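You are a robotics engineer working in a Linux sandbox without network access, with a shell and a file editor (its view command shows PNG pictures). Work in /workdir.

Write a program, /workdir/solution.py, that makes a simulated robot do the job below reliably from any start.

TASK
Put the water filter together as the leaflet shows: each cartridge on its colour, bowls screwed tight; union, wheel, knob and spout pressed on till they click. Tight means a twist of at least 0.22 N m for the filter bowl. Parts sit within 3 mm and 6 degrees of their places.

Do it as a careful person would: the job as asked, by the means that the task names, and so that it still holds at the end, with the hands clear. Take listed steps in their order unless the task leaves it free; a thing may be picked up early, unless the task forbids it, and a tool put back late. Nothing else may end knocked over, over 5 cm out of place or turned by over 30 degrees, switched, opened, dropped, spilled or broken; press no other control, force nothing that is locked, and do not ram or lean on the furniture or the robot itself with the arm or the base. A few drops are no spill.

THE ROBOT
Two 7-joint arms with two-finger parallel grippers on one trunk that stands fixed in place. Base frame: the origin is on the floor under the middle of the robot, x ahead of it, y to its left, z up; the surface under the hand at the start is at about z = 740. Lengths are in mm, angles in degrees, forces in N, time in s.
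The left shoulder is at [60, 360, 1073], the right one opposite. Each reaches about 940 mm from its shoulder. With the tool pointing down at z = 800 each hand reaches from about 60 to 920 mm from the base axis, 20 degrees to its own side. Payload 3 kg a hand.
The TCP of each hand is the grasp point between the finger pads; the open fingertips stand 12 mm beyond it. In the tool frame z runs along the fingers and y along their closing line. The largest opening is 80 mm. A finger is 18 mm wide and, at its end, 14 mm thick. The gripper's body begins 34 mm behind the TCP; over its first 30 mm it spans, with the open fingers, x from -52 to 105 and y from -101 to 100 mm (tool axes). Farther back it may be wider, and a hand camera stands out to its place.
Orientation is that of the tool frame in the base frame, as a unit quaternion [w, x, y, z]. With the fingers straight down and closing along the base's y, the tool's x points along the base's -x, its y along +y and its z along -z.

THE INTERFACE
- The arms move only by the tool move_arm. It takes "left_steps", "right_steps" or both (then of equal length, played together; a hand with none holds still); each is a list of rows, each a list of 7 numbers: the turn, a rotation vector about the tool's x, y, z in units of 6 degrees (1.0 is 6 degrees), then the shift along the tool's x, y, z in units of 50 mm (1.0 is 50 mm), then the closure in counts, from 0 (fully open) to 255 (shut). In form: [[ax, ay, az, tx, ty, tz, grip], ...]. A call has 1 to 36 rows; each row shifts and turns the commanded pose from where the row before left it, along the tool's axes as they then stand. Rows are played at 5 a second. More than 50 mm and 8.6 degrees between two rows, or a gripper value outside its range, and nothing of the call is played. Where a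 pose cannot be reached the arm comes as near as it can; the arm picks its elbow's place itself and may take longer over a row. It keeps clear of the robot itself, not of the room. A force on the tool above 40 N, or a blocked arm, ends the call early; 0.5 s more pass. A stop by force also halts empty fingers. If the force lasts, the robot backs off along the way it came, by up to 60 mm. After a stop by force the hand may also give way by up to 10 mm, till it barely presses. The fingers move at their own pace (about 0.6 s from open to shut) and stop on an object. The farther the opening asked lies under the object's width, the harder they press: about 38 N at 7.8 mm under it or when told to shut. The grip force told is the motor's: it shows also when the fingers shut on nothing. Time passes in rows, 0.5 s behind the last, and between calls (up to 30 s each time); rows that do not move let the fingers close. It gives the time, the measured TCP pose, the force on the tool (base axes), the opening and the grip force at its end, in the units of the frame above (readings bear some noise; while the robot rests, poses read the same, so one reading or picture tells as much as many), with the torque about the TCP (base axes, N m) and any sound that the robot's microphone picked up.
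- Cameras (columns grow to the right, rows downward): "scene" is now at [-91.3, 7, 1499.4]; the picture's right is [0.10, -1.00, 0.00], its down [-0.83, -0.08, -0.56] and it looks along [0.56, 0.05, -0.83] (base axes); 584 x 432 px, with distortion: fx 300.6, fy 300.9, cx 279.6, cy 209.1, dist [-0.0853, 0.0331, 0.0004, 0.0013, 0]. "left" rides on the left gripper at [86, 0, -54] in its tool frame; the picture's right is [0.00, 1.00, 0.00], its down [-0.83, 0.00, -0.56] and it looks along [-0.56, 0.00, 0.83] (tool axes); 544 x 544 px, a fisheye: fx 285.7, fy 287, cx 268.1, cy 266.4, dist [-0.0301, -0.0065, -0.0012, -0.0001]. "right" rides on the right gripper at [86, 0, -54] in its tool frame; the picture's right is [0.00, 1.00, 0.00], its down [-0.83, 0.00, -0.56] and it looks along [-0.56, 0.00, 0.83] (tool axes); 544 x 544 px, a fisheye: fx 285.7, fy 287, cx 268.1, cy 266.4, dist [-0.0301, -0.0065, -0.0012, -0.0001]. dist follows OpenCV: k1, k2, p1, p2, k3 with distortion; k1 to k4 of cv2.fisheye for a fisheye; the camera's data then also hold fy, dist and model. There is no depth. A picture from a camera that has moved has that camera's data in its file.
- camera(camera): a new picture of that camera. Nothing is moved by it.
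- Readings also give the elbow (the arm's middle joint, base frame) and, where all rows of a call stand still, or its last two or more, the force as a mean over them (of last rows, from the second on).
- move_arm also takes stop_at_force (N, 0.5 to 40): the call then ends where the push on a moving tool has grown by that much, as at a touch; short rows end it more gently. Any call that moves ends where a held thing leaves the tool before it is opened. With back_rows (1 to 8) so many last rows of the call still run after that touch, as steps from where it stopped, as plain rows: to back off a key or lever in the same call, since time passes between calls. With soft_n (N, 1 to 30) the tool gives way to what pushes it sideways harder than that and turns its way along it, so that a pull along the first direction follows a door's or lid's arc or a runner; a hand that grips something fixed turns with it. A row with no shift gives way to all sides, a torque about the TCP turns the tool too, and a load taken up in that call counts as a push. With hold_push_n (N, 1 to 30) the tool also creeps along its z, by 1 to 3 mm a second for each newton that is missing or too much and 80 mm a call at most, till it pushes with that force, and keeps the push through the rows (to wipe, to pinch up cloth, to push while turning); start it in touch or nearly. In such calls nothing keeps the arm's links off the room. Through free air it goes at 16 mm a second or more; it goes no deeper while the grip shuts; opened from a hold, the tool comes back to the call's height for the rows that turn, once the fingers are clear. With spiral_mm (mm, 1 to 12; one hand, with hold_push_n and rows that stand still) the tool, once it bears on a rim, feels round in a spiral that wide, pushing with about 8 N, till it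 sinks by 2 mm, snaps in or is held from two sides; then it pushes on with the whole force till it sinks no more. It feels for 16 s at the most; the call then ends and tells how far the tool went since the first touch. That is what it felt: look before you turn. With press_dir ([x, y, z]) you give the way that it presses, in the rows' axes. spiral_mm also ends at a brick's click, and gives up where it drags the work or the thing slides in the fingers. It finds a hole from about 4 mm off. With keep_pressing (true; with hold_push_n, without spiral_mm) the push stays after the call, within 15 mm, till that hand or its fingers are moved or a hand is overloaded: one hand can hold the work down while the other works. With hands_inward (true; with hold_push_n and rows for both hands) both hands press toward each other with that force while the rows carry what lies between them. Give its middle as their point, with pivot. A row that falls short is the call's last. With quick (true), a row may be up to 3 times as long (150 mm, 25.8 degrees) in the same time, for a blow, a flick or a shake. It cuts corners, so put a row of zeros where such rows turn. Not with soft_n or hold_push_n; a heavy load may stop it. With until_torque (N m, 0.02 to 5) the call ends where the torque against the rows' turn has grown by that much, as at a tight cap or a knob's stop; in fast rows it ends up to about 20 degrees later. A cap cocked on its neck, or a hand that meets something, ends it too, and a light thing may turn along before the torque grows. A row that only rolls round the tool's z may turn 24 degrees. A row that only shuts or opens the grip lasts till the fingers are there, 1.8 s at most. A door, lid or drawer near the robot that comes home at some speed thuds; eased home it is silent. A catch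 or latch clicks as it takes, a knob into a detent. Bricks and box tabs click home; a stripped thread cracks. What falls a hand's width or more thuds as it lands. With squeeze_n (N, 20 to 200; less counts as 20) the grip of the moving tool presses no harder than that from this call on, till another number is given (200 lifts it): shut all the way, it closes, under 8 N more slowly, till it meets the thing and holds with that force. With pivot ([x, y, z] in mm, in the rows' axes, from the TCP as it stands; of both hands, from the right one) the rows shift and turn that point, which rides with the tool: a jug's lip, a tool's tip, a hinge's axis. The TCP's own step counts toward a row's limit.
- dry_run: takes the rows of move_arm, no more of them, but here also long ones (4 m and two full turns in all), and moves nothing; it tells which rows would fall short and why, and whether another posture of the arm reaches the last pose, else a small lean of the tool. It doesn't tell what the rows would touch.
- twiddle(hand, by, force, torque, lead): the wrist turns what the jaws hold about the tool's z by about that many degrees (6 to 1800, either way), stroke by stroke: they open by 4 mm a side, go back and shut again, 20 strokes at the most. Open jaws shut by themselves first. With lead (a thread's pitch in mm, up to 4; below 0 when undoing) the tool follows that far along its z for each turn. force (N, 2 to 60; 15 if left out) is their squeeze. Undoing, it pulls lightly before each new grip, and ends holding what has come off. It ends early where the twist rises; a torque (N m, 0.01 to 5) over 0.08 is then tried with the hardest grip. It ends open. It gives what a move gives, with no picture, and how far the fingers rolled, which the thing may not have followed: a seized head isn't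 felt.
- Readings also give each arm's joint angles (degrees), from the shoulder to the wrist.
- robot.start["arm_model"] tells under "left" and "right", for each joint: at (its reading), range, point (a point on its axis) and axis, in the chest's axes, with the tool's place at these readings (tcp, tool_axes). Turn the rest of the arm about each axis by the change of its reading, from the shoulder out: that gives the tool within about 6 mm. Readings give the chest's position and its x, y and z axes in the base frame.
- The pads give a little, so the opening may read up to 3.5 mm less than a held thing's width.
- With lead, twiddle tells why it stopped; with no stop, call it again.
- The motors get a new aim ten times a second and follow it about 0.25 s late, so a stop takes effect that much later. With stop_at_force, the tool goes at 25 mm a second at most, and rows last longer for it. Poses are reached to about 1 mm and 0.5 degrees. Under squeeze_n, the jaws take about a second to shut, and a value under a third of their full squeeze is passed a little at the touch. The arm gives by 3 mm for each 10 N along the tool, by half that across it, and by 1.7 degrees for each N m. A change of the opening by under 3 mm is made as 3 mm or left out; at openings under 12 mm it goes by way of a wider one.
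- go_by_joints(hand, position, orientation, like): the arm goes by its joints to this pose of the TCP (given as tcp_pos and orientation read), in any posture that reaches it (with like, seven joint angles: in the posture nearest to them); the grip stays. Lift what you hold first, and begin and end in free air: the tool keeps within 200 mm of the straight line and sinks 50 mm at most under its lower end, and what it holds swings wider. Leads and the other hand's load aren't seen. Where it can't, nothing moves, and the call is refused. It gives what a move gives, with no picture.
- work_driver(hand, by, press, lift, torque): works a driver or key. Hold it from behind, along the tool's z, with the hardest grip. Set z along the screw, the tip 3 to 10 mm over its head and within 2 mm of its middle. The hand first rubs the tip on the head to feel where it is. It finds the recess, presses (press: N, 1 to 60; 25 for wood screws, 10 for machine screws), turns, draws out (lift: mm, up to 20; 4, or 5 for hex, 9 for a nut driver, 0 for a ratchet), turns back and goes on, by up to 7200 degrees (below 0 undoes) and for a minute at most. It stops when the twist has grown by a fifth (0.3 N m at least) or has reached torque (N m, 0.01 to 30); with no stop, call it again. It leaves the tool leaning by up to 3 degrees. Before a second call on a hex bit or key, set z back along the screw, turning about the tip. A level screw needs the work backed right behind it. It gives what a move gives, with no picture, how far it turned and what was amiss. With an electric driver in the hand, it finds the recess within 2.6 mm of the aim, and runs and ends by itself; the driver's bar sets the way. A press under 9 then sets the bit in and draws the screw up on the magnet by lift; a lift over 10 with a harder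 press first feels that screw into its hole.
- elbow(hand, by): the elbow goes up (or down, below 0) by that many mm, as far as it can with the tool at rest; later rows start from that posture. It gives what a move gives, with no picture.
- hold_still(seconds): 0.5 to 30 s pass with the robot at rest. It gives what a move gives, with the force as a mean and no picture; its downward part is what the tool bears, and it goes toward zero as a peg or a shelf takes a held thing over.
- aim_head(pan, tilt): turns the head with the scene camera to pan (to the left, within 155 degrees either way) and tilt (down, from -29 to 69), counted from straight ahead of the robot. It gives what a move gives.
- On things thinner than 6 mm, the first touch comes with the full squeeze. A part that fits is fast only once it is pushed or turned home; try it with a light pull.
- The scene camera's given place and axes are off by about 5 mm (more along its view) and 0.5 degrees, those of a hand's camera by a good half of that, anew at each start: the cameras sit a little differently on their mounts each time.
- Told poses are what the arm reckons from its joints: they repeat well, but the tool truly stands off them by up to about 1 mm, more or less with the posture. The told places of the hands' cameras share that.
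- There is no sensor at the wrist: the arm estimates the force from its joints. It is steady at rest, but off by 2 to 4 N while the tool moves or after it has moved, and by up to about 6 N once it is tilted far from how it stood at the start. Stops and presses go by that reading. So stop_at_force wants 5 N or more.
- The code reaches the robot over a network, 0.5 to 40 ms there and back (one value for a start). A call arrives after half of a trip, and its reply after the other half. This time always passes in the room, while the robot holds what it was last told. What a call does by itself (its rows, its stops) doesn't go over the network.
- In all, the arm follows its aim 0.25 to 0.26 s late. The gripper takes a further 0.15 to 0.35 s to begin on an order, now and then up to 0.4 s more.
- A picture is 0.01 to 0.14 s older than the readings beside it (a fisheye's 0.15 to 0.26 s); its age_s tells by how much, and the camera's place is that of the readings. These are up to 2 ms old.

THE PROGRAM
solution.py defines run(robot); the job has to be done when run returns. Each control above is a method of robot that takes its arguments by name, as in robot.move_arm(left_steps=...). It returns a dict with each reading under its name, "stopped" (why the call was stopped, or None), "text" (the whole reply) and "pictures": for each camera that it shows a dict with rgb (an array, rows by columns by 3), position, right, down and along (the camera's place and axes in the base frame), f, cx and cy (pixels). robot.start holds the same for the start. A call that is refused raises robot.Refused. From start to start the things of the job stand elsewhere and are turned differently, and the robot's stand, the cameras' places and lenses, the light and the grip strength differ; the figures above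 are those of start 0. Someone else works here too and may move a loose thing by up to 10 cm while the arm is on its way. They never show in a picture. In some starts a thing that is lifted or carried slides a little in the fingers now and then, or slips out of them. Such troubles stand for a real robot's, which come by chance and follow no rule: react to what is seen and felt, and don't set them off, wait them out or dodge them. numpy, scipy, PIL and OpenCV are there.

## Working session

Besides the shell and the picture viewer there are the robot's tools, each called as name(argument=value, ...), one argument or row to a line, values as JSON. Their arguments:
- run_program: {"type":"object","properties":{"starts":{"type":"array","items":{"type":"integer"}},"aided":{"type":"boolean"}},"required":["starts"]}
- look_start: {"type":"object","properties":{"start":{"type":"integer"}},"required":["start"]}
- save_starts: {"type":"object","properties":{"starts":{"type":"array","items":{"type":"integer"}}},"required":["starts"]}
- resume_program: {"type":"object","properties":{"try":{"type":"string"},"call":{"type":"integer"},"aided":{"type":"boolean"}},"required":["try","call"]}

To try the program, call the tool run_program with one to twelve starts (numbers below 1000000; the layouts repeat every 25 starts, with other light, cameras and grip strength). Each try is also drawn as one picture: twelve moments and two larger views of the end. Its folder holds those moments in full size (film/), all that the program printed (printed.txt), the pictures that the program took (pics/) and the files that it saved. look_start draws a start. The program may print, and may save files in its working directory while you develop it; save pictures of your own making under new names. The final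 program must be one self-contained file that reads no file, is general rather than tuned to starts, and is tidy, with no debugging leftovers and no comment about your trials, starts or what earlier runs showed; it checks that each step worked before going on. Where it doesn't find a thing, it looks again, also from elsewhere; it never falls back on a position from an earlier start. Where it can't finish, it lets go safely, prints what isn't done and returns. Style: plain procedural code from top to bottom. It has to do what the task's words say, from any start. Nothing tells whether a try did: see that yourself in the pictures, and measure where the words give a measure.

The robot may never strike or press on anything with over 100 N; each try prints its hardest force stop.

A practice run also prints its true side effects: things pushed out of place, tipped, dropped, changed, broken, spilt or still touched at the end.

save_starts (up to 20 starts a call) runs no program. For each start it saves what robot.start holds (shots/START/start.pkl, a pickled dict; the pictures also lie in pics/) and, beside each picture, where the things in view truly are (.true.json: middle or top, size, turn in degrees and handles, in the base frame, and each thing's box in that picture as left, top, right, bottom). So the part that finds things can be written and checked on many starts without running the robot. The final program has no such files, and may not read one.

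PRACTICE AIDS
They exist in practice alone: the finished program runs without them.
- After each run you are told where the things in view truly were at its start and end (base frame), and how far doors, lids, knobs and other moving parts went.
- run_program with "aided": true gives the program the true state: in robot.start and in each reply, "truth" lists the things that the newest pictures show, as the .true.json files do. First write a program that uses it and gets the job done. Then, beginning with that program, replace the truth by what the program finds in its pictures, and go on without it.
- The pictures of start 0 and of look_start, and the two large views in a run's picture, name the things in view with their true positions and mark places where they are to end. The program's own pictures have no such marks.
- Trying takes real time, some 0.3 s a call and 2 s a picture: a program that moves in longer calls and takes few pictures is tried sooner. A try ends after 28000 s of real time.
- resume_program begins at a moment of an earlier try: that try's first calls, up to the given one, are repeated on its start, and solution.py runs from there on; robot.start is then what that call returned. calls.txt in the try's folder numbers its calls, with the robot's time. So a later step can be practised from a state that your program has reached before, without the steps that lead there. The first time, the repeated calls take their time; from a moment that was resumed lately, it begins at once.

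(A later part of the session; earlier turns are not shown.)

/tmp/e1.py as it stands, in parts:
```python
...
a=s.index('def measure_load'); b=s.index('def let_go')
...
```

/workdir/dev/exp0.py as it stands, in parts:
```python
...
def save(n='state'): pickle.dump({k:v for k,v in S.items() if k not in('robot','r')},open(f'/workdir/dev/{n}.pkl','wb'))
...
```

run_program(
  starts=[147,146,137,129,130,136,138,139,125,127],
  aided=true,
)

```text
start 147: the program ran to its end; ended at 1560 s after 781 calls; force stops 0; side effects: none; picture: runs/051_start147/film.png
truly, at the start (base frame, mm): filter base middle [582.0, -8.0, 770.0], turned 1.0 degrees; bowl seal middle [545.0, 268.0, 758.0], turned -90.0 degrees; sediment cartridge middle [602.0, 437.0, 790.0], turned -120.0 degrees; centring disc middle [475.0, 324.0, 759.0], turned -65.0 degrees; bowl seal middle [630.0, 268.0, 758.0], turned -90.0 degrees; carbon cartridge middle [750.0, 420.0, 790.0], turned 8.0 degrees; centring disc middle [646.0, 367.0, 759.0], turned 152.0 degrees; bowl seal middle [715.0, 269.0, 758.0], turned -90.0 degrees; mineral cartridge middle [466.0, 457.0, 790.0], turned -126.0 degrees; centring disc middle [715.0, 347.0, 760.0], turned -90.0 degrees; inlet strainer middle [409.0, 284.0, 756.0], turned 13.0 degrees; filter bowl middle [528.0, -162.0, 769.0], turned 1.0 degrees; filter bowl middle [581.0, -434.0, 776.0], turned 33.0 degrees; filter bowl middle [527.0, -270.0, 777.0], turned 31.0 degrees; hose union middle [460.0, 389.0, 764.0], turned 163.0 degrees; month wheel middle [703.0, -357.0, 756.0], turned 145.0 degrees
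truly, at the end (base frame, mm): filter base middle [580.0, -8.0, 770.0], turned 1.0 degrees; bowl seal middle [672.0, 24.0, 777.0], turned 62.0 degrees; sediment cartridge middle [488.0, 20.0, 817.0], turned -29.0 degrees; centring disc middle [580.0, 22.0, 859.0], turned 43.0 degrees; bowl seal middle [580.0, 22.0, 777.0], turned 35.0 degrees; carbon cartridge middle [580.0, 22.0, 817.0], turned 26.0 degrees; centring disc middle [672.0, 23.0, 859.0], turned 62.0 degrees; bowl seal middle [488.0, 20.0, 777.0], turned -127.0 degrees; mineral cartridge middle [672.0, 24.0, 817.0], turned -31.0 degrees; centring disc middle [488.0, 21.0, 859.0], turned -103.0 degrees; filter bowl middle [488.0, 20.0, 837.0], turned -95.0 degrees; filter bowl middle [672.0, 24.0, 837.0], turned 6.0 degrees; filter bowl middle [580.0, 22.0, 837.0], turned -10.0 degrees; hose union middle [449.0, -52.0, 802.0], turned 1.0 degrees; month wheel middle [535.0, -51.0, 790.0], turned 76.0 degrees; flow knob middle [627.0, -49.0, 793.0], turned 113.0 degrees
The filter is assembled.

start 146: the program ran to its end; ended at 2112 s after 1099 calls; force stops 0; side effects: none; picture: runs/051_start146/film.png
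truly, at the start (base frame, mm): filter base middle [415.0, -12.0, 770.0], turned 158.0 degrees; bowl seal middle [383.0, 229.0, 758.0], turned -92.0 degrees; sediment cartridge middle [302.0, 330.0, 790.0], turned -46.0 degrees; centring disc middle [284.0, 212.0, 759.0], turned -35.0 degrees; bowl seal middle [468.0, 227.0, 758.0], turned -92.0 degrees; carbon cartridge middle [664.0, 398.0, 758.0], turned 90.0 degrees; centring disc middle [265.0, 397.0, 751.0], turned 96.0 degrees; bowl seal middle [553.0, 225.0, 758.0], turned -92.0 degrees; mineral cartridge middle [599.0, 299.0, 790.0], turned 101.0 degrees; centring disc middle [536.0, 384.0, 759.0], turned -178.0 degrees; inlet strainer middle [541.0, 159.0, 747.0], turned -1.0 degrees; filter bowl middle [647.0, -322.0, 768.0], turned 53.0 degrees; filter bowl middle [502.0, -446.0, 776.0], turned -147.0 degrees; filter bowl middle [447.0, -342.0, 777.0], turned 107.0 degrees; hose union middle [381.0, 367.0, 764.0], turned 51.0 degrees; month wheel middle [331.0, -296.0, 756.0], turned -149.0 degrees
truly, at the end (base frame, mm): filter base middle [414.0, -13.0, 770.0], turned 158.0 degrees; bowl seal middle [318.0, -8.0, 777.0], turned -112.0 degrees; sediment cartridge middle [489.0, -76.0, 817.0], turned -83.0 degrees; centring disc middle [403.0, -41.0, 859.0], turned -99.0 degrees; bowl seal middle [403.0, -42.0, 777.0], turned -124.0 degrees; carbon cartridge middle [403.0, -41.0, 817.0], turned 127.0 degrees; centring disc middle [318.0, -7.0, 859.0], turned 14.0 degrees; bowl seal middle [489.0, -76.0, 777.0], turned -81.0 degrees; mineral cartridge middle [318.0, -7.0, 817.0], turned -143.0 degrees; centring disc middle [489.0, -76.0, 859.0], turned 124.0 degrees; filter bowl middle [318.0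, -7.0, 837.0], turned -108.0 degrees; filter bowl middle [489.0, -75.0, 837.0], turned -176.0 degrees; filter bowl middle [403.0, -41.0, 837.0], turned -103.0 degrees; hose union middle [553.0, -23.0, 802.0], turned 158.0 degrees; month wheel middle [473.0, 9.0, 790.0], turned -141.0 degrees; flow knob middle [387.0, 43.0, 793.0], turned -105.0 degrees
The filter is assembled.

start 137: the program ran to its end; ended at 1839 s after 857 calls; force stops 0; side effects: none; picture: runs/051_start137/film.png
truly, at the start (base frame, mm): filter base middle [327.0, -40.0, 770.0], turned -78.0 degrees; bowl seal middle [380.0, 213.0, 758.0], turned -90.0 degrees; sediment cartridge middle [305.0, 466.0, 758.0], turned 8.0 degrees; centring disc middle [402.0, 312.0, 759.0], turned 5.0 degrees; bowl seal middle [465.0, 213.0, 758.0], turned -90.0 degrees; carbon cartridge middle [663.0, 387.0, 758.0], turned 95.0 degrees; centring disc middle [281.0, 152.0, 752.0], turned -20.0 degrees; bowl seal middle [550.0, 213.0, 758.0], turned -90.0 degrees; mineral cartridge middle [522.0, 390.0, 790.0], turned 15.0 degrees; centring disc middle [575.0, 280.0, 759.0], turned -172.0 degrees; inlet strainer middle [343.0, 156.0, 756.0], turned -69.0 degrees; filter bowl middle [548.0, -473.0, 775.0], turned -135.0 degrees; filter bowl middle [420.0, -474.0, 775.0], turned -164.0 degrees; filter bowl middle [432.0, -381.0, 776.0], turned -171.0 degrees; hose union middle [276.0, 243.0, 764.0], turned 48.0 degrees; month wheel middle [358.0, -335.0, 756.0], turned -80.0 degrees
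truly, at the end (base frame, mm): filter base middle [327.0, -39.0, 770.0], turned -78.0 degrees; bowl seal middle [376.0, -123.0, 777.0], turned 13.0 degrees; sediment cartridge middle [336.0, 57.0, 817.0], turned -108.0 degrees; centring disc middle [356.0, -32.0, 859.0], turned 159.0 degrees; bowl seal middle [356.0, -33.0, 777.0], turned -167.0 degrees; carbon cartridge middle [356.0, -32.0, 817.0], turned 148.0 degrees; centring disc middle [376.0, -122.0, 859.0], turned -44.0 degrees; bowl seal middle [337.0, 57.0, 777.0], turned -167.0 degrees; mineral cartridge middle [376.0, -122.0, 817.0], turned 72.0 degrees; centring disc middle [336.0, 57.0, 859.0], turned 142.0 degrees; filter bowl middle [336.0, 58.0, 837.0], turned 153.0 degrees; filter bowl middle [356.0, -32.0, 837.0], turned -43.0 degrees; filter bowl middle [376.0, -122.0, 837.0], turned -125.0 degrees; hose union middle [257.0, 82.0, 802.0], turned -78.0 degrees; month wheel middle [276.0, -3.0, 790.0], turned 81.0 degrees; flow knob middle [295.0, -93.0, 793.0], turned -113.0 degrees
The filter is assembled.

start 129: the program ran to its end; ended at 2055 s after 1049 calls; force stops 0; side effects: none; picture: runs/051_start129/film.png
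truly, at the start (base frame, mm): filter base middle [495.0, 128.0, 770.0], turned -175.0 degrees; bowl seal middle [438.0, 350.0, 758.0], turned -92.0 degrees; sediment cartridge middle [524.0, 567.0, 782.0], turned 106.0 degrees; centring disc middle [521.0, 470.0, 759.0], turned -106.0 degrees; bowl seal middle [523.0, 348.0, 758.0], turned -92.0 degrees; carbon cartridge middle [644.0, 516.0, 790.0], turned -24.0 degrees; centring disc middle [321.0, 522.0, 751.0], turned 175.0 degrees; bowl seal middle [608.0, 345.0, 758.0], turned -92.0 degrees; mineral cartridge middle [311.0, 355.0, 782.0], turned -119.0 degrees; centring disc middle [610.0, 423.0, 760.0], turned -92.0 degrees; inlet strainer middle [338.0, 399.0, 764.0], turned -58.0 degrees; filter bowl middle [632.0, -333.0, 773.0], turned -13.0 degrees; filter bowl middle [329.0, -179.0, 776.0], turned -25.0 degrees; filter bowl middle [564.0, -169.0, 777.0], turned 155.0 degrees; hose union middle [439.0, 483.0, 764.0], turned 165.0 degrees; month wheel middle [423.0, -176.0, 756.0], turned 127.0 degrees
truly, at the end (base frame, mm): filter base middle [494.0, 126.0, 770.0], turned -174.0 degrees; bowl seal middle [407.0, 87.0, 777.0], turned -129.0 degrees; sediment cartridge middle [589.0, 106.0, 817.0], turned -98.0 degrees; centring disc middle [589.0, 106.0, 859.0], turned 141.0 degrees; bowl seal middle [498.0, 96.0, 777.0], turned -145.0 degrees; carbon cartridge middle [497.0, 97.0, 817.0], turned 102.0 degrees; centring disc middle [406.0, 87.0, 859.0], turned 106.0 degrees; bowl seal middle [590.0, 105.0, 777.0], turned -86.0 degrees; mineral cartridge middle [406.0, 87.0, 817.0], turned -18.0 degrees; centring disc middle [497.0, 96.0, 859.0], turned 156.0 degrees; filter bowl middle [498.0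, 96.0, 837.0], turned -161.0 degrees; filter bowl middle [589.0, 106.0, 837.0], turned -109.0 degrees; filter bowl middle [406.0, 87.0, 837.0], turned -54.0 degrees; hose union middle [622.0, 181.0, 802.0], turned -175.0 degrees; month wheel middle [536.0, 173.0, 790.0], turned 148.0 degrees; flow knob middle [444.0, 163.0, 793.0], turned 9.0 degrees
The filter is assembled.

start 130: the program ran to its end; ended at 1764 s after 895 calls; force stops 0; side effects: none; picture: runs/051_start130/film.png
truly, at the start (base frame, mm): filter base middle [698.0, 4.0, 770.0], turned -144.0 degrees; bowl seal middle [604.0, 270.0, 758.0], turned -97.0 degrees; sediment cartridge middle [542.0, 443.0, 790.0], turned -66.0 degrees; centring disc middle [826.0, 358.0, 759.0], turned -90.0 degrees; bowl seal middle [689.0, 260.0, 758.0], turned -97.0 degrees; carbon cartridge middle [797.0, 505.0, 758.0], turned -9.0 degrees; centring disc middle [717.0, 393.0, 759.0], turned 64.0 degrees; bowl seal middle [773.0, 250.0, 758.0], turned -97.0 degrees; mineral cartridge middle [529.0, 375.0, 790.0], turned 18.0 degrees; centring disc middle [706.0, 463.0, 751.0], turned -177.0 degrees; inlet strainer middle [588.0, 192.0, 747.0], turned -6.0 degrees; filter bowl middle [806.0, -220.0, 776.0], turned -82.0 degrees; filter bowl middle [570.0, -249.0, 777.0], turned -168.0 degrees; filter bowl middle [635.0, -421.0, 775.0], turned -50.0 degrees; hose union middle [529.0, 239.0, 764.0], turned -83.0 degrees; month wheel middle [677.0, -359.0, 756.0], turned 172.0 degrees
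truly, at the end (base frame, mm): filter base middle [697.0, 6.0, 770.0], turned -143.0 degrees; bowl seal middle [642.0, -74.0, 777.0], turned -134.0 degrees; sediment cartridge middle [789.0, 36.0, 817.0], turned 151.0 degrees; centring disc middle [642.0, -74.0, 859.0], turned 44.0 degrees; bowl seal middle [716.0, -19.0, 777.0], turned -120.0 degrees; carbon cartridge middle [715.0, -18.0, 817.0], turned 6.0 degrees; centring disc middle [790.0, 36.0, 859.0], turned -92.0 degrees; bowl seal middle [790.0, 36.0, 777.0], turned -30.0 degrees; mineral cartridge middle [642.0, -73.0, 817.0], turned -35.0 degrees; centring disc middle [715.0, -19.0, 859.0], turned 84.0 degrees; filter bowl middle [641.0, -73.0, 837.0], turned 129.0 degrees; filter bowl middle [789.0, 36.0, 837.0], turned -134.0 degrees; filter bowl middle [715.0, -18.0, 837.0], turned -86.0 degrees; hose union middle [779.0, 118.0, 802.0], turned -143.0 degrees; month wheel middle [709.0, 67.0, 790.0], turned -2.0 degrees; flow knob middle [635.0, 12.0, 793.0], turned -138.0 degrees
The filter is assembled.

start 136: the program ran to its end; ended at 1818 s after 974 calls; force stops 0; side effects: none; picture: runs/051_start136/film.png
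truly, at the start (base frame, mm): filter base middle [635.0, 29.0, 770.0], turned -175.0 degrees; bowl seal middle [594.0, 325.0, 758.0], turned -83.0 degrees; sediment cartridge middle [515.0, 487.0, 790.0], turned 27.0 degrees; centring disc middle [583.0, 402.0, 760.0], turned -83.0 degrees; bowl seal middle [678.0, 336.0, 758.0], turned -83.0 degrees; carbon cartridge middle [754.0, 519.0, 790.0], turned 110.0 degrees; centring disc middle [690.0, 417.0, 759.0], turned 100.0 degrees; bowl seal middle [762.0, 346.0, 758.0], turned -83.0 degrees; mineral cartridge middle [484.0, 398.0, 790.0], turned -34.0 degrees; centring disc middle [813.0, 442.0, 751.0], turned 1.0 degrees; inlet strainer middle [520.0, 283.0, 764.0], turned 71.0 degrees; filter bowl middle [724.0, -237.0, 777.0], turned 174.0 degrees; filter bowl middle [638.0, -367.0, 776.0], turned -130.0 degrees; filter bowl middle [575.0, -223.0, 776.0], turned -172.0 degrees; hose union middle [643.0, 497.0, 764.0], turned 140.0 degrees; month wheel middle [620.0, -153.0, 756.0], turned -133.0 degrees
truly, at the end (base frame, mm): filter base middle [634.0, 29.0, 770.0], turned -176.0 degrees; bowl seal middle [545.0, -8.0, 777.0], turned -77.0 degrees; sediment cartridge middle [728.0, 5.0, 817.0], turned -74.0 degrees; centring disc middle [637.0, -1.0, 859.0], turned 162.0 degrees; bowl seal middle [637.0, -1.0, 777.0], turned -83.0 degrees; carbon cartridge middle [637.0, -1.0, 817.0], turned 70.0 degrees; centring disc middle [544.0, -8.0, 859.0], turned -166.0 degrees; bowl seal middle [729.0, 4.0, 777.0], turned -108.0 degrees; mineral cartridge middle [544.0, -8.0, 817.0], turned -150.0 degrees; centring disc middle [728.0, 5.0, 859.0], turned -23.0 degrees; filter bowl middle [636.0, -1.0,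 837.0], turned -10.0 degrees; filter bowl middle [728.0, 5.0, 837.0], turned -49.0 degrees; filter bowl middle [545.0, -7.0, 837.0], turned -57.0 degrees; hose union middle [764.0, 79.0, 802.0], turned -176.0 degrees; month wheel middle [677.0, 74.0, 790.0], turned 127.0 degrees; flow knob middle [586.0, 68.0, 793.0], turned -140.0 degrees
The filter is assembled.

start 138: the program ran to its end; ended at 1761 s after 880 calls; force stops 0; side effects: none; picture: runs/051_start138/film.png
truly, at the start (base frame, mm): filter base middle [495.0, 3.0, 770.0], turned 7.0 degrees; bowl seal middle [432.0, 313.0, 758.0], turned -90.0 degrees; sediment cartridge middle [506.0, 562.0, 758.0], turned 6.0 degrees; centring disc middle [363.0, 519.0, 751.0], turned 175.0 degrees; bowl seal middle [517.0, 314.0, 758.0], turned -90.0 degrees; carbon cartridge middle [601.0, 467.0, 790.0], turned -90.0 degrees; centring disc middle [495.0, 400.0, 759.0], turned 140.0 degrees; bowl seal middle [602.0, 315.0, 758.0], turned -90.0 degrees; mineral cartridge middle [591.0, 189.0, 759.0], turned 2.0 degrees; centring disc middle [657.0, 477.0, 751.0], turned -82.0 degrees; inlet strainer middle [355.0, 295.0, 764.0], turned 146.0 degrees; filter bowl middle [682.0, -244.0, 772.0], turned -67.0 degrees; filter bowl middle [632.0, -319.0, 776.0], turned 89.0 degrees; filter bowl middle [499.0, -315.0, 776.0], turned -134.0 degrees; hose union middle [421.0, 471.0, 764.0], turned 93.0 degrees; month wheel middle [539.0, -381.0, 754.0], turned -19.0 degrees
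truly, at the end (base frame, mm): filter base middle [495.0, 2.0, 770.0], turned 7.0 degrees; bowl seal middle [583.0, 44.0, 777.0], turned -95.0 degrees; sediment cartridge middle [400.0, 21.0, 817.0], turned 7.0 degrees; centring disc middle [583.0, 43.0, 859.0], turned 117.0 degrees; bowl seal middle [400.0, 20.0, 777.0], turned 38.0 degrees; carbon cartridge middle [491.0, 32.0, 817.0], turned 98.0 degrees; centring disc middle [491.0, 33.0, 859.0], turned 22.0 degrees; bowl seal middle [491.0, 32.0, 777.0], turned 104.0 degrees; mineral cartridge middle [583.0, 44.0, 817.0], turned 38.0 degrees; centring disc middle [400.0, 21.0, 859.0], turned 165.0 degrees; filter bowl middle [491.0, 32.0, 837.0], turned 64.0 degrees; filter bowl middle [583.0, 44.0, 837.0], turned -49.0 degrees; filter bowl middle [400.0, 20.0, 837.0], turned -21.0 degrees; hose union middle [369.0, -56.0, 802.0], turned 7.0 degrees; month wheel middle [455.0, -45.0, 790.0], turned 178.0 degrees; flow knob middle [546.0, -33.0, 793.0], turned 144.0 degrees
The filter is assembled.

start 139: the program ran to its end; ended at 1725 s after 876 calls; force stops 2, the hardest at 40 N; side effects: none; picture: runs/051_start139/film.png
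truly, at the start (base frame, mm): filter base middle [450.0, 40.0, 770.0], turned -55.0 degrees; bowl seal middle [437.0, 276.0, 758.0], turned -88.0 degrees; sediment cartridge middle [573.0, 353.0, 790.0], turned -7.0 degrees; centring disc middle [453.0, 403.0, 759.0], turned -27.0 degrees; bowl seal middle [522.0, 279.0, 758.0], turned -88.0 degrees; carbon cartridge middle [570.0, 431.0, 790.0], turned -76.0 degrees; centring disc middle [638.0, 368.0, 759.0], turned 23.0 degrees; bowl seal middle [607.0, 282.0, 758.0], turned -88.0 degrees; mineral cartridge middle [350.0, 454.0, 790.0], turned -93.0 degrees; centring disc middle [660.0, 464.0, 751.0], turned -154.0 degrees; inlet strainer middle [345.0, 312.0, 764.0], turned 56.0 degrees; filter bowl middle [600.0, -445.0, 774.0], turned -134.0 degrees; filter bowl middle [403.0, -219.0, 776.0], turned -18.0 degrees; filter bowl middle [616.0, -284.0, 776.0], turned -85.0 degrees; hose union middle [342.0, 378.0, 764.0], turned 77.0 degrees; month wheel middle [538.0, -427.0, 756.0], turned -107.0 degrees
truly, at the end (base frame, mm): filter base middle [449.0, 40.0, 770.0], turned -55.0 degrees; bowl seal middle [527.0, -19.0, 777.0], turned -145.0 degrees; sediment cartridge middle [422.0, 133.0, 817.0], turned -153.0 degrees; centring disc middle [474.0, 57.0, 859.0], turned 98.0 degrees; bowl seal middle [473.0, 57.0, 777.0], turned 94.0 degrees; carbon cartridge middle [474.0, 57.0, 817.0], turned 50.0 degrees; centring disc middle [526.0, -19.0, 859.0], turned -142.0 degrees; bowl seal middle [421.0, 133.0, 777.0], turned -174.0 degrees; mineral cartridge middle [526.0, -19.0, 817.0], turned -148.0 degrees; centring disc middle [422.0, 133.0, 859.0], turned 106.0 degrees; filter bowl middle [421.0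, 133.0, 837.0], turned 130.0 degrees; filter bowl middle [474.0, 57.0, 837.0], turned -51.0 degrees; filter bowl middle [526.0, -18.0, 837.0], turned -89.0 degrees; hose union middle [339.0, 125.0, 802.0], turned -56.0 degrees; month wheel middle [388.0, 54.0, 790.0], turned 147.0 degrees; flow knob middle [441.0, -21.0, 793.0], turned 110.0 degrees
The filter is assembled.

start 125: the program ran to its end; ended at 1914 s after 964 calls; force stops 1, the hardest at 40 N; side effects: none; picture: runs/051_start125/film.png
truly, at the start (base frame, mm): filter base middle [435.0, 46.0, 770.0], turned 13.0 degrees; bowl seal middle [380.0, 313.0, 758.0], turned -90.0 degrees; sediment cartridge middle [439.0, 487.0, 790.0], turned 30.0 degrees; centring disc middle [264.0, 472.0, 751.0], turned 90.0 degrees; bowl seal middle [465.0, 313.0, 758.0], turned -90.0 degrees; carbon cartridge middle [589.0, 564.0, 759.0], turned -6.0 degrees; centring disc middle [253.0, 306.0, 751.0], turned 122.0 degrees; bowl seal middle [550.0, 313.0, 758.0], turned -90.0 degrees; mineral cartridge middle [446.0, 415.0, 790.0], turned 8.0 degrees; centring disc middle [593.0, 395.0, 759.0], turned 167.0 degrees; inlet strainer middle [608.0, 303.0, 756.0], turned 114.0 degrees; filter bowl middle [577.0, -206.0, 776.0], turned -103.0 degrees; filter bowl middle [436.0, -302.0, 776.0], turned 120.0 degrees; filter bowl middle [291.0, -168.0, 776.0], turned -32.0 degrees; hose union middle [364.0, 442.0, 764.0], turned -62.0 degrees; month wheel middle [483.0, -377.0, 753.0], turned 153.0 degrees
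truly, at the end (base frame, mm): filter base middle [434.0, 45.0, 770.0], turned 12.0 degrees; bowl seal middle [517.0, 94.0, 777.0], turned 89.0 degrees; sediment cartridge middle [337.0, 54.0, 817.0], turned 13.0 degrees; centring disc middle [337.0, 54.0, 859.0], turned 9.0 degrees; bowl seal middle [427.0, 74.0, 777.0], turned 48.0 degrees; carbon cartridge middle [427.0, 75.0, 817.0], turned -135.0 degrees; centring disc middle [517.0, 95.0, 859.0], turned 91.0 degrees; bowl seal middle [337.0, 54.0, 777.0], turned 116.0 degrees; mineral cartridge middle [517.0, 94.0, 817.0], turned 20.0 degrees; centring disc middle [426.0, 74.0, 859.0], turned 45.0 degrees; filter bowl middle [427.0, 74.0, 837.0], turned 144.0 degrees; filter bowl middle [337.0, 54.0, 837.0], turned -72.0 degrees; filter bowl middle [517.0, 94.0, 837.0], turned -155.0 degrees; hose union middle [313.0, -25.0, 802.0], turned 12.0 degrees; month wheel middle [398.0, -6.0, 790.0], turned -15.0 degrees; flow knob middle [488.0, 14.0, 793.0], turned -45.0 degrees
The filter is assembled.

start 127: the program ran to its end; ended at 1578 s after 790 calls; force stops 1, the hardest at 40 N; side effects: none; picture: runs/051_start127/film.png
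truly, at the start (base frame, mm): filter base middle [436.0, 142.0, 770.0], turned 171.0 degrees; bowl seal middle [369.0, 354.0, 758.0], turned -95.0 degrees; sediment cartridge middle [394.0, 454.0, 790.0], turned 52.0 degrees; centring disc middle [288.0, 330.0, 759.0], turned -95.0 degrees; bowl seal middle [453.0, 346.0, 758.0], turned -95.0 degrees; carbon cartridge middle [483.0, 503.0, 790.0], turned 170.0 degrees; centring disc middle [599.0, 538.0, 751.0], turned 61.0 degrees; bowl seal middle [538.0, 338.0, 758.0], turned -95.0 degrees; mineral cartridge middle [387.0, 542.0, 790.0], turned 171.0 degrees; centring disc middle [582.0, 406.0, 759.0], turned -143.0 degrees; inlet strainer middle [488.0, 401.0, 764.0], turned 23.0 degrees; filter bowl middle [429.0, -117.0, 776.0], turned -84.0 degrees; filter bowl middle [379.0, -180.0, 776.0], turned 98.0 degrees; filter bowl middle [492.0, -229.0, 777.0], turned 141.0 degrees; hose union middle [269.0, 541.0, 760.0], turned 57.0 degrees; month wheel middle [524.0, -61.0, 756.0], turned -154.0 degrees
truly, at the end (base frame, mm): filter base middle [435.0, 142.0, 770.0], turned 171.0 degrees; bowl seal middle [340.0, 126.0, 777.0], turned -87.0 degrees; sediment cartridge middle [522.0, 98.0, 817.0], turned 12.0 degrees; centring disc middle [340.0, 126.0, 859.0], turned -118.0 degrees; bowl seal middle [431.0, 112.0, 777.0], turned -150.0 degrees; carbon cartridge middle [431.0, 112.0, 817.0], turned 116.0 degrees; centring disc middle [522.0, 98.0, 859.0], turned 7.0 degrees; bowl seal middle [522.0, 98.0, 777.0], turned 77.0 degrees; mineral cartridge middle [340.0, 126.0, 817.0], turned 104.0 degrees; centring disc middle [431.0, 112.0, 859.0], turned -136.0 degrees; filter bowl middle [522.0, 98.0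, 837.0], turned -12.0 degrees; filter bowl middle [431.0, 112.0, 837.0], turned 102.0 degrees; filter bowl middle [340.0, 126.0, 837.0], turned 3.0 degrees; hose union middle [573.0, 163.0, 802.0], turned 172.0 degrees; month wheel middle [487.0, 176.0, 790.0], turned -106.0 degrees; flow knob middle [396.0, 190.0, 793.0], turned 120.0 degrees
The filter is assembled.
```

```bash
cd /workdir; for d in runs/051_*; do echo $d $(tail -1 $d/log.txt) surveys $(grep -c "^surveyed" $d/log.txt) crash $(grep -c CRASH $d/log.txt) snaps $(grep -c "snap" $d/log.txt) thud $(grep -c -i "thud" $d/log.txt); done; sort -k3 -n /tmp/memlog.txt | head -2; pgrep -fa "sleep 20" | head; grep -h "   !" runs/051_*/log.txt | cut -c1-110 | sed 's/[0-9.]\+/N/g' | sort | uniq -c | sort -rn | head -20
```

```text
runs/051_start125 END [] 1913.5 3224 cpu 393 ['320476', '62792'] surveys 2 crash 0 snaps 4 thud 0
runs/051_start127 END [] 1577.5 2512 cpu 257 ['319304', '62684'] surveys 1 crash 0 snaps 4 thud 0
runs/051_start129 END [] 2055.4 3149 cpu 401 ['334988', '62880'] surveys 3 crash 0 snaps 4 thud 1
runs/051_start130 END [] 1764.3 2761 cpu 285 ['317648', '62752'] surveys 2 crash 0 snaps 4 thud 0
runs/051_start136 END [] 1817.9 2953 cpu 406 ['319260', '62648'] surveys 3 crash 0 snaps 4 thud 0
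runs/051_start137 END [] 1838.6 2860 cpu 325 ['317796', '62800'] surveys 1 crash 0 snaps 4 thud 0
runs/051_start138 END [] 1761.4 2748 cpu 261 ['314764', '62664'] surveys 1 crash 0 snaps 4 thud 0
runs/051_start139 END [] 1725.2 2533 cpu 312 ['323388', '62932'] surveys 2 crash 0 snaps 4 thud 0
runs/051_start146 END [] 2111.5 3123 cpu 413 ['323992', '62888'] surveys 3 crash 0 snaps 4 thud 0
runs/051_start147 END [] 1559.9 2465 cpu 212 ['313892', '62608'] surveys 1 crash 0 snaps 4 thud 0
04:25:38 MemAvailable: 1045360 kB 1.42
04:25:58 MemAvailable: 1045556 kB 1.15
8412 sleep 20
     60    ! twiddle None the twist at the wrist rose to the torque asked for
     18    ! move_arm snap stopped in row N (right hand): the force on the tool changed by as much as was asked; the 
      9    ! move_arm snap stopped in row N (left hand): the force on the tool changed by as much as was asked; the c
      7    ! move_arm snap stopped in row N (right hand): the force on the tool changed by as much as was asked; the c
      5    ! move_arm snap stopped in row N (left hand): the force on the tool changed by as much as was asked; the co
      2    ! unwind right [-N, -N, N, N, N, N, -N]
      2    ! move_arm None stopped in row N (left hand): the held thing left the tool; the commanded pose is now the m
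      2    ! move_arm None stopped in row N (left hand): the force on the tool passed its limit at N N (the readings 
      2    ! move_arm None stopped in row N (left hand): the force on the tool passed its limit at N N (the readings
      1    ! unwind right [-N, -N, -N, N, -N, N, -N]
      1    ! unwind left [-N, -N, -N, N, -N, N, -N]
      1    ! short left [ -N  -N -N] [N N N] [N -N N] [N, N, -N, N, N, N, N] ,
      1    ! short left [ -N   N -N] [-N -N -N ] [N -N N] [N, N, N, N, -N, N,
      1    ! short left [ -N   N -N] [-N  N   N] [ Ne+N -Ne-N  Ne+N] [N, N, -N, N
      1    ! short left [ -N   N -N] [ N -N -N ] [ N -N  N ] [N, N, N, N, -N, N
      1    ! short left [ -N   -N -N] [ N -N -N ] [N  N N ] [N, N, -N, N, N, N, N
      1    ! short left [  N   N -N] [ N   N -N ] [N  N N] [N, N, N, N, -N, N
      1    ! move_arm thud stopped in row N (left hand): the held thing left the tool; the commanded pose is now the 
      1    ! move_arm snap stopped in row N (right hand): it sank and bears again, or is held from two sides; the comm
      1    ! move_arm None stopped in row N (right hand): the held thing left the tool; the commanded pose is now the 
```

```bash
cd /workdir; python - <<'E'
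from PIL import Image
import glob
ims=[Image.open(sorted(glob.glob(d+'/s*_fit_spout.jpg'))[-1]).resize((200,200)) for d in sorted(glob.glob('runs/051_*'))]
W=Image.new('RGB',(1000,400))
for k,i in enumerate(ims): W.paste(i,(k%5*200,k//5*200))
W.save('/tmp/m.png')
E
grep -h -A30 "== spout" runs/051_*/log.txt | grep -E "^ seen" | cut -c1-100;  grep -h -A60 "== strainer" runs/051_*/log.txt | grep -E "^ press" | head -12 | cut -c1-100
```

```text
 seen [ 0.4 -0.1 -0. ] r0.56 [323, 231, 845] t0 0.7
 seen [ 0.2  0.6 -0.2] r0.67 [364, 184, 845] t0 0.2
 seen [0.4 0.3 0.1] r0.58 [555, -10, 846] t0 0.3
 seen [ 0.2 -0.1 -0.1] r0.53 [507, 91, 846] t0 0.3
 seen [ 0.5  0.1 -0.3] r0.49 [285, -176, 845] t0 1.2
 seen [-1.3 -0.1 -0.2] r0.37 [627, -53, 845] t1 0.8
 seen [ 0.5 -0.7 -0.3] r0.57 [462, -103, 845] t0 0.5
 seen [ 0.3 -0.1  0.1] r0.63 [324, 99, 846] t0 1.1
 seen [ 0.3  0.1 -0.2] r0.41 [705, -77, 845] t0 0.7
 press [ 0.9 -0.3  1.5] [1.6, 0.9, 2.3] 0
 press [ 1.  -0.2  1. ] [-0.6, -0.7, -0.2] 0
 press [ 0.6 -0.1  1.4] [-0.9, 0.2, 1.8] 0
 press [ 0.5 -0.2  2.3] [0.3, 0.3, 0.7] 0
 press [0.4 0.7 0.1] [0.5, 0.7, 0.2] 0
 press [-0.5 -0.5  0.1] [0.2, 1.2, 0.1] 0
 press [-0.2 -0.5  1.3] [-1.7, 0.1, 1.1] 0
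 press [-0.3  0.1  1.5] [0.1, -0.7, -0.8] 0
 press [-0.7 -0.2  0.5] [1.0, 1.7, 2.1] 0
 press [ 1.2 -0.5  1.8] [-0.2, -1.6, 0.8] 0
```

View /tmp/m.png

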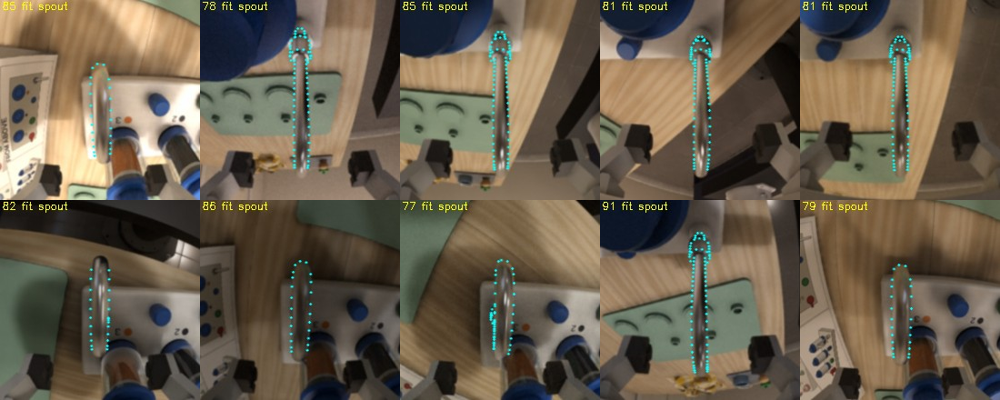

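```bash
cd /workdir; pkill -f "MemAvailable" ; kill $(ps -o ppid= -p $(pgrep -f "^sleep 20")) 2>/dev/null; for s in 139 125 127; do echo "#### $s"; grep -n -B4 -A3 "passed its limit" runs/051_start$s/log.txt | cut -c1-190; done
```

```text
#### 139
283-  side [ 1.4 -0.5 -0.6] 0.7
284-  load [-1.4 -0.1  0.9] [ 0.2 -1.1  0. ] 0.7
285-  load [-1.7 -0.2  1.9] [-0.4 -2.  -0. ] 0.8
286-  load is r0.00 d2.1 t2/0 w 12.6
287:   ! move_arm None stopped in row 19 (left hand): the force on the tool passed its limit at 40 N (the readings are from after the stop); the commanded pose is now the measured one
288- insert [ 0.2 -0.   2.4] [0.0, -1.6, -1.1] 0
289:   ! move_arm None stopped in row 13 (left hand): the force on the tool passed its limit at 40 N (the readings are from after the stop); the commanded pose is now the measured one
290- press [-0.3  0.1  1.5] [0.1, -0.7, -0.8] 0
291-  base [0.4 0.3 0.2] 0.0 [0.63, 0.64, 0.63]
292- seen [-0.3  1.1 -0.1] r0.39 d1.9 t0/0 0.0
#### 125
43-  side [-0.2  0.3 -1.1] 0.6
44-  load [0.4 0.9 1.9] [-0.7 -0.3  0. ] 0.4
45-  load [-0.5  1.5  2.7] [-1.6  1.  -0.1] 0.5
46-  load is r0.00 d1.4 t2/3 w 3.9
47:   ! move_arm None stopped in row 8 (left hand): the force on the tool passed its limit at 40 N (the readings are from after the stop); the commanded pose is now the measured one
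48- insert [-0.4  0.6 17.8] [0.1, 1.0, 0.3] 0
49-  base [-0.1  0.1  0.1] -0.0 [0.69, 0.7, 0.69]
50- seen [ 0.6  1.8 12.6] r0.67 d0.3 t19/19 18.9
#### 127
46-  load is r0.00 d0.8 t2/1 w 4.0
47- insert [ 0.1 -0.7 16.7] [0.7, 0.6, -1.1] 0
48-  base [0.1 0.1 0.1] 0.0 [0.69, 0.69, 0.69]
49- seen [ 0.3 -0.6 16.4] r0.56 d1.5 t1/0 0.5
50:   ! move_arm None stopped in row 3 (left hand): the force on the tool passed its limit at 40 N (the readings are from after the stop); the commanded pose is now the measured one
51- work [ 0.8 -0.2 16.5] [1.1, 0.4, -0.9]
52- work [ 0.7 -0.   0.7] [-1.8, 2.0, 7.5]
53-  base [-0.1  0.1  0.1] 0.0 [0.71, 0.71, 0.71]
```

```bash
cd /workdir; for d in runs/051_*; do grep -q "! short" $d/log.txt && { echo "#### $d"; grep -n -B1 -A1 "! short" $d/log.txt | cut -c1-200; }; done
```

```text
#### runs/051_start130
32- work [ 2.1 -0.8 -0.7] [-6.8, 6.6, 26.4]
33:   ! short left [ -1.   -1.1 -16.2] [ 0.4 -0.4 -0. ] [792.3  32.6 832. ] [26.3, 72.4, -5.4, 39.8, 5.3, 68.0, 58.3] ] left joints allow a turn about the tool's z of: [280.0, -60.0] chest position: [
34-  base [-0.2  0.1 -0.3] 0.0 [0.65, 0.65, 0.65]
--
53- work [ 1.2 -0.1 -0.4] [-8.8, 6.9, 25.7]
54:   ! short left [ -0.4  -0.7 -13.6] [0. 0. 0.] [716.7 -20.1 832.1] [31.4, 56.3, -2.1, 68.9, 2.0, 54.7, 49.8] , 1370.0] left joints allow a turn about the tool's z of: [280.0, -80.0] chest position:
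55-  base [-0.2 -0.2 -0. ] -0.0 [0.7, 0.69, 0.7]
--
74- work [ 1.8 -0.1  0.6] [-7.1, 6.7, 23.7]
75:   ! short left [ -1.1   1.3 -12.6] [-0.1 -0.2 -0. ] [642.4 -73.8 833.3] [27.5, 50.0, 11.9, 81.5, -12.1, 50.0, -11.2] ] left joints allow a turn about the tool's z of: [220.0, -150.0] chest positio
76-  base [-0.1 -0.1 -0.2] -0.0 [0.74, 0.74, 0.74]
#### runs/051_start136
51- work [ 0.6 -0.8 -0.9] [-7.9, 7.2, 26.6]
52:   ! short left [ -0.8   1.3 -14.4] [-0.2  0.   0.2] [ 6.386e+02 -5.000e-01  8.320e+02] [32.2, 42.0, -0.3, 95.6, 0.2, 42.6, -84.2] 3] left joints allow a turn about the tool's z of: [150.0, -230.0]
53-  base [-0.1 -0.1  0.2] 0.0 [0.69, 0.69, 0.69]
#### runs/051_start137
70- work [ 1.8 -0.5 -1.4] [-1.4, 6.2, 25.3]
71:   ! short left [ -2.1   0.7 -11.8] [ 0.5 -0.4 -0. ] [ 378.8 -123.2  832. ] [55.5, 27.9, 1.2, 121.0, -1.6, 31.3, 25.2] oints allow a turn about the tool's z of: [270.0, -130.0] chest position: [0.0
72-  base [ 0.1  0.1 -0.4] -0.0 [0.64, 0.64, 0.64]
#### runs/051_start138
71- work [ 1.1 -0.3 16.4] [-4.9, 4.9, 25.8]
72:   ! short left [  1.2   1.2 -12.2] [ 0.   0.3 -0. ] [584.8  43.9 849.2] [13.8, 31.6, 17.7, 113.2, -15.4, 37.6, -101.8] ] left joints allow a turn about the tool's z of: [130.0, -260.0] chest posit
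73-  base [-0.3 -0.2  0.1] -0.0 [0.63, 0.62, 0.63]
```

```bash
cd /workdir; for s in 125 129 130 136 139 146; do echo "#### $s"; python - <<E
L=open('runs/051_start$s/log.txt').read().split('\n')
kinds=('bowl [','orange [','union [','cream [','black [','seal [','wheel [','knob [','disc [','spout [','strainer [','leaflet [','base [')
idx=[i for i,l in enumerate(L) if l.startswith('leaflet [')][1:]
for i in idx:
    for l in L[i-4:i]: print(l[:150])
    print('  ->', [l[:60] for l in L[i:i+16] if l.startswith(kinds)][-1:], '...')
E
done
```

```text
#### 125
  base [ 0.   0.2 -0.1] 0.1 [0.74, 0.73, 0.72]
 seen [ 0.2  0.1 -0.1] r0.58 d1.2 t0/0 0.1
== disc 1 call 371
inspect left disc r0.11 d8.5 t2/36
  -> ["strainer ['r0.60 d1.3 t0/0 c0.60', 'r0.33 d322.6 t81/0 c0.16"] ...
#### 129
   ! move_arm None stopped in row 4 (left hand): the held thing left the tool; the commanded pose is now the measured one
 regain 0.0
 regain 0.0
 regain 0.0
  -> ["strainer ['r0.51 d1.2 t0/0 c0.51', 'r0.31 d398.0 t90/0 c0.16"] ...
   ! move_arm thud stopped in row 11 (left hand): the held thing left the tool; the commanded pose is now the measured one
 regain 0.0
 regain 0.0
 regain 0.0
  -> ["spout ['r0.32 [394, -247, 814] t2 c0.32', 'r0.18 [778, 310, "] ...
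#### 130
 pregrasp r0.41 d0.3 t0/0 moved [-0.  0.  0.] paint 0.8 0.8
 down [ 0.3  0.2 -0.6] None
 shut 0.0 27.7 of 41.8
inspect left disc r0.00 d84.8 t2/36
  -> ["strainer ['r0.56 d0.7 t90/90 c0.56']"] ...
#### 136
   ! move_arm None stopped in row 4 (left hand): the held thing left the tool; the commanded pose is now the measured one
 regain 0.0
 regain 0.0
 regain 0.0
  -> ["strainer ['r0.55 d0.4 t0/0 c0.55', 'r0.16 d721.2 t90/0 c0.16"] ...
   ! move_arm None stopped in row 3 (right hand): the held thing left the tool; the commanded pose is now the measured one
 regain 0.0
 regain 0.0
 regain 0.0
  -> ["strainer ['r0.50 d0.9 t0/0 c0.50', 'r0.46 d379.7 t90/0 c0.19"] ...
#### 139
  base [ 0.   0.2 -0. ] -0.0 [0.7, 0.7, 0.7]
 seen [ 0.4 -0.5 -0.1] r0.47 d0.7 t0/0 0.0
== disc 2 call 371
inspect left disc r0.00 d82.7 t1/36
  -> ["strainer ['r0.56 d2.1 t0/0 c0.56', 'r0.28 d379.7 t77/0 c0.14"] ...
#### 146
  base [ 0.  -0.1  0.1] 0.0 [0.65, 0.65, 0.65]
 seen [0.5 0.  0. ] r0.47 d1.5 t0/0 0.3
== orange cartridge call 342
inspect left orange r0.03 d99.6 t1/90
  -> ["strainer ['r0.59 d2.1 t90/90 c0.59', 'r0.21 d476.2 t90/90 c0"] ...
  base [-0.1  0.3  0.2] 0.1 [0.64, 0.65, 0.64]
 seen [ 0.   0.2 -0. ] r0.79 d1.6 t0/0 0.3
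== disc 1 call 486
inspect left disc r0.00 d91.6 t1/0
  -> ["strainer ['r0.56 d2.0 t90/90 c0.56', 'r0.22 d476.3 t90/90 c0"] ...
```

```bash
cd /workdir; cp -r src /tmp/src_051; python - <<'E'
f='/workdir/src/10_geometry.py'; s=open(f).read()
if not s.startswith('"""'):
    open(f,'w').write('''"""Puts the water filter together, step by step as its leaflet shows.

The hand cameras survey the table, and the kit's shapes are fitted to the edges in their pictures. Each part is looked at
closely, taken, stood upright where need be, measured in the fingers and lowered onto its seat. Seals are pushed down, bowls
screwed to a torque, and the rest pressed till it clicks. A step counts once it has been felt and seen to be done; a part that
has moved or slipped is looked for again. All that is known of the robot and the table is kept in one dict, the cell.
"""

'''+s)
E
python build.py final; python - <<'E'
import ast,re,collections
s=open('/workdir/solution.py').read(); t=ast.parse(s)
print('lines',s.count('\n'),'over120',sum(len(l)>120 for l in s.split('\n')),'over140',sum(len(l)>140 for l in s.split('\n')),'max',max(map(len,s.split('\n'))))
print('leftovers',re.findall(r'DEBUG|note\(|snap\(|spoil|truth|open\(|pickle|\bos\.|time\.',s))
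loads=collections.Counter(n.id for n in ast.walk(t) if isinstance(n,ast.Name) and isinstance(n.ctx,ast.Load))
top=set()
for n in t.body:
    if isinstance(n,ast.FunctionDef): top.add(n.name)
    elif isinstance(n,ast.Assign): top|={m.id for x in n.targets for m in ast.walk(x) if isinstance(m,ast.Name)}
    elif isinstance(n,(ast.Import,ast.ImportFrom)): top|={(a.asname or a.name) for a in n.names}
print('unused top',[x for x in top if not loads[x]])
import builtins
for f in [n for n in t.body if isinstance(n,ast.FunctionDef)]:
    st={n.id for n in ast.walk(f) if isinstance(n,ast.Name) and isinstance(n.ctx,ast.Store)}|{a.arg for n in ast.walk(f) if isinstance(n,ast.arguments) for a in n.args+n.kwonlyargs+[x for x in (n.vararg,n.kwarg) if x]}|{n.name for n in ast.walk(f) if isinstance(n,(ast.FunctionDef,ast.ExceptHandler)) and n is not f and n.name}
    ld={n.id for n in ast.walk(f) if isinstance(n,ast.Name) and isinstance(n.ctx,ast.Load)}
    un=st-ld-{'_'}; undefined=ld-st-top-set(dir(builtins)); sh=st&top
    if un or undefined or sh: print(f.name,'unused',un,'undefined',undefined,'shadows',sh)
keys=collections.Counter(re.findall(r'"([a-z_ ]+)"',s)); print('once',[k for k,v in keys.items() if v==1])
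for i,l in enumerate(s.split('\n')):
    if len(l)>138: print(i+1,len(l),l.strip()[:50])
E
python -c "import black" 2>&1 | tail -1
```

```text
lines 2112 over120 119 over140 12 max 163
leftovers []
unused top ['run']
make_view unused set() undefined set() shadows {'within'}
once ['ij', 'ignore', 'dist', 'down', 'along', 'position', 'axis', 'at', 'tool_axes', 'tcp', 'range', 'snap', 'heard', '_orientation', '_tcp_pos', 'move_arm', 'hold_push_n', 'fell short', 'dry_run', 'text', 'fall short', 'stretched', 'arm_model', 'chest position', 'clutter', 'go_by_joints', 'elbow', 'force', 'blocked', 'camera', 'pictures', 'bare', 'table', 'rose to the torque', 'nothing']
285 140 profile = [(28, 0), (28, 8), (22.6, 8), (22.6, 10.
402 144 free = [cast_all([(shape, pose), view["gripper"], 
782 139 odd = 0.06 * np.clip(hovering - 1.5, 0, 6) + 0.01 
994 144 if not stopped and "hold_push_n" not in options an
1196 139 likely = np.clip(1.6 - distance_to(on_tray | (heig
1235 145 for base in [base for base in known if base["ratin
1327 145 ((5, 0, 6), 31.8, (90, 115), 0), ((1.5, 0, 0), 31.
1329 147 ((5, 0, 8), 25.2, (90, 115), 0), ((4.5, 0, 1.5), 2
1336 140 **{kind: [((0, 0, top + 12), 0, (0, 10, 20), 0)] f
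1440 144 costs = np.add.outer(start[hand], taking if kind i
1500 151 start[hand] += extra + 2 * thing.get("looks", 1) *
1507 163 goals = [{**station(cell, kind, seat, relief_of(ce
1539 143 last = tool_costs(cell, pose_of(stroke) @ tools, n
1584 141 load.update(width=cell["reading"][hand + "_width"]
1662 139 hiding = [(hand_shape(load["width"]), tool_of(cell
1790 153 pose, matched = max(fits, key=lambda fit: fit[1] -
1842 143 path = line(tool_of(cell, hand), over, 2) + line(o
ModuleNotFoundError: No module named 'black'
```

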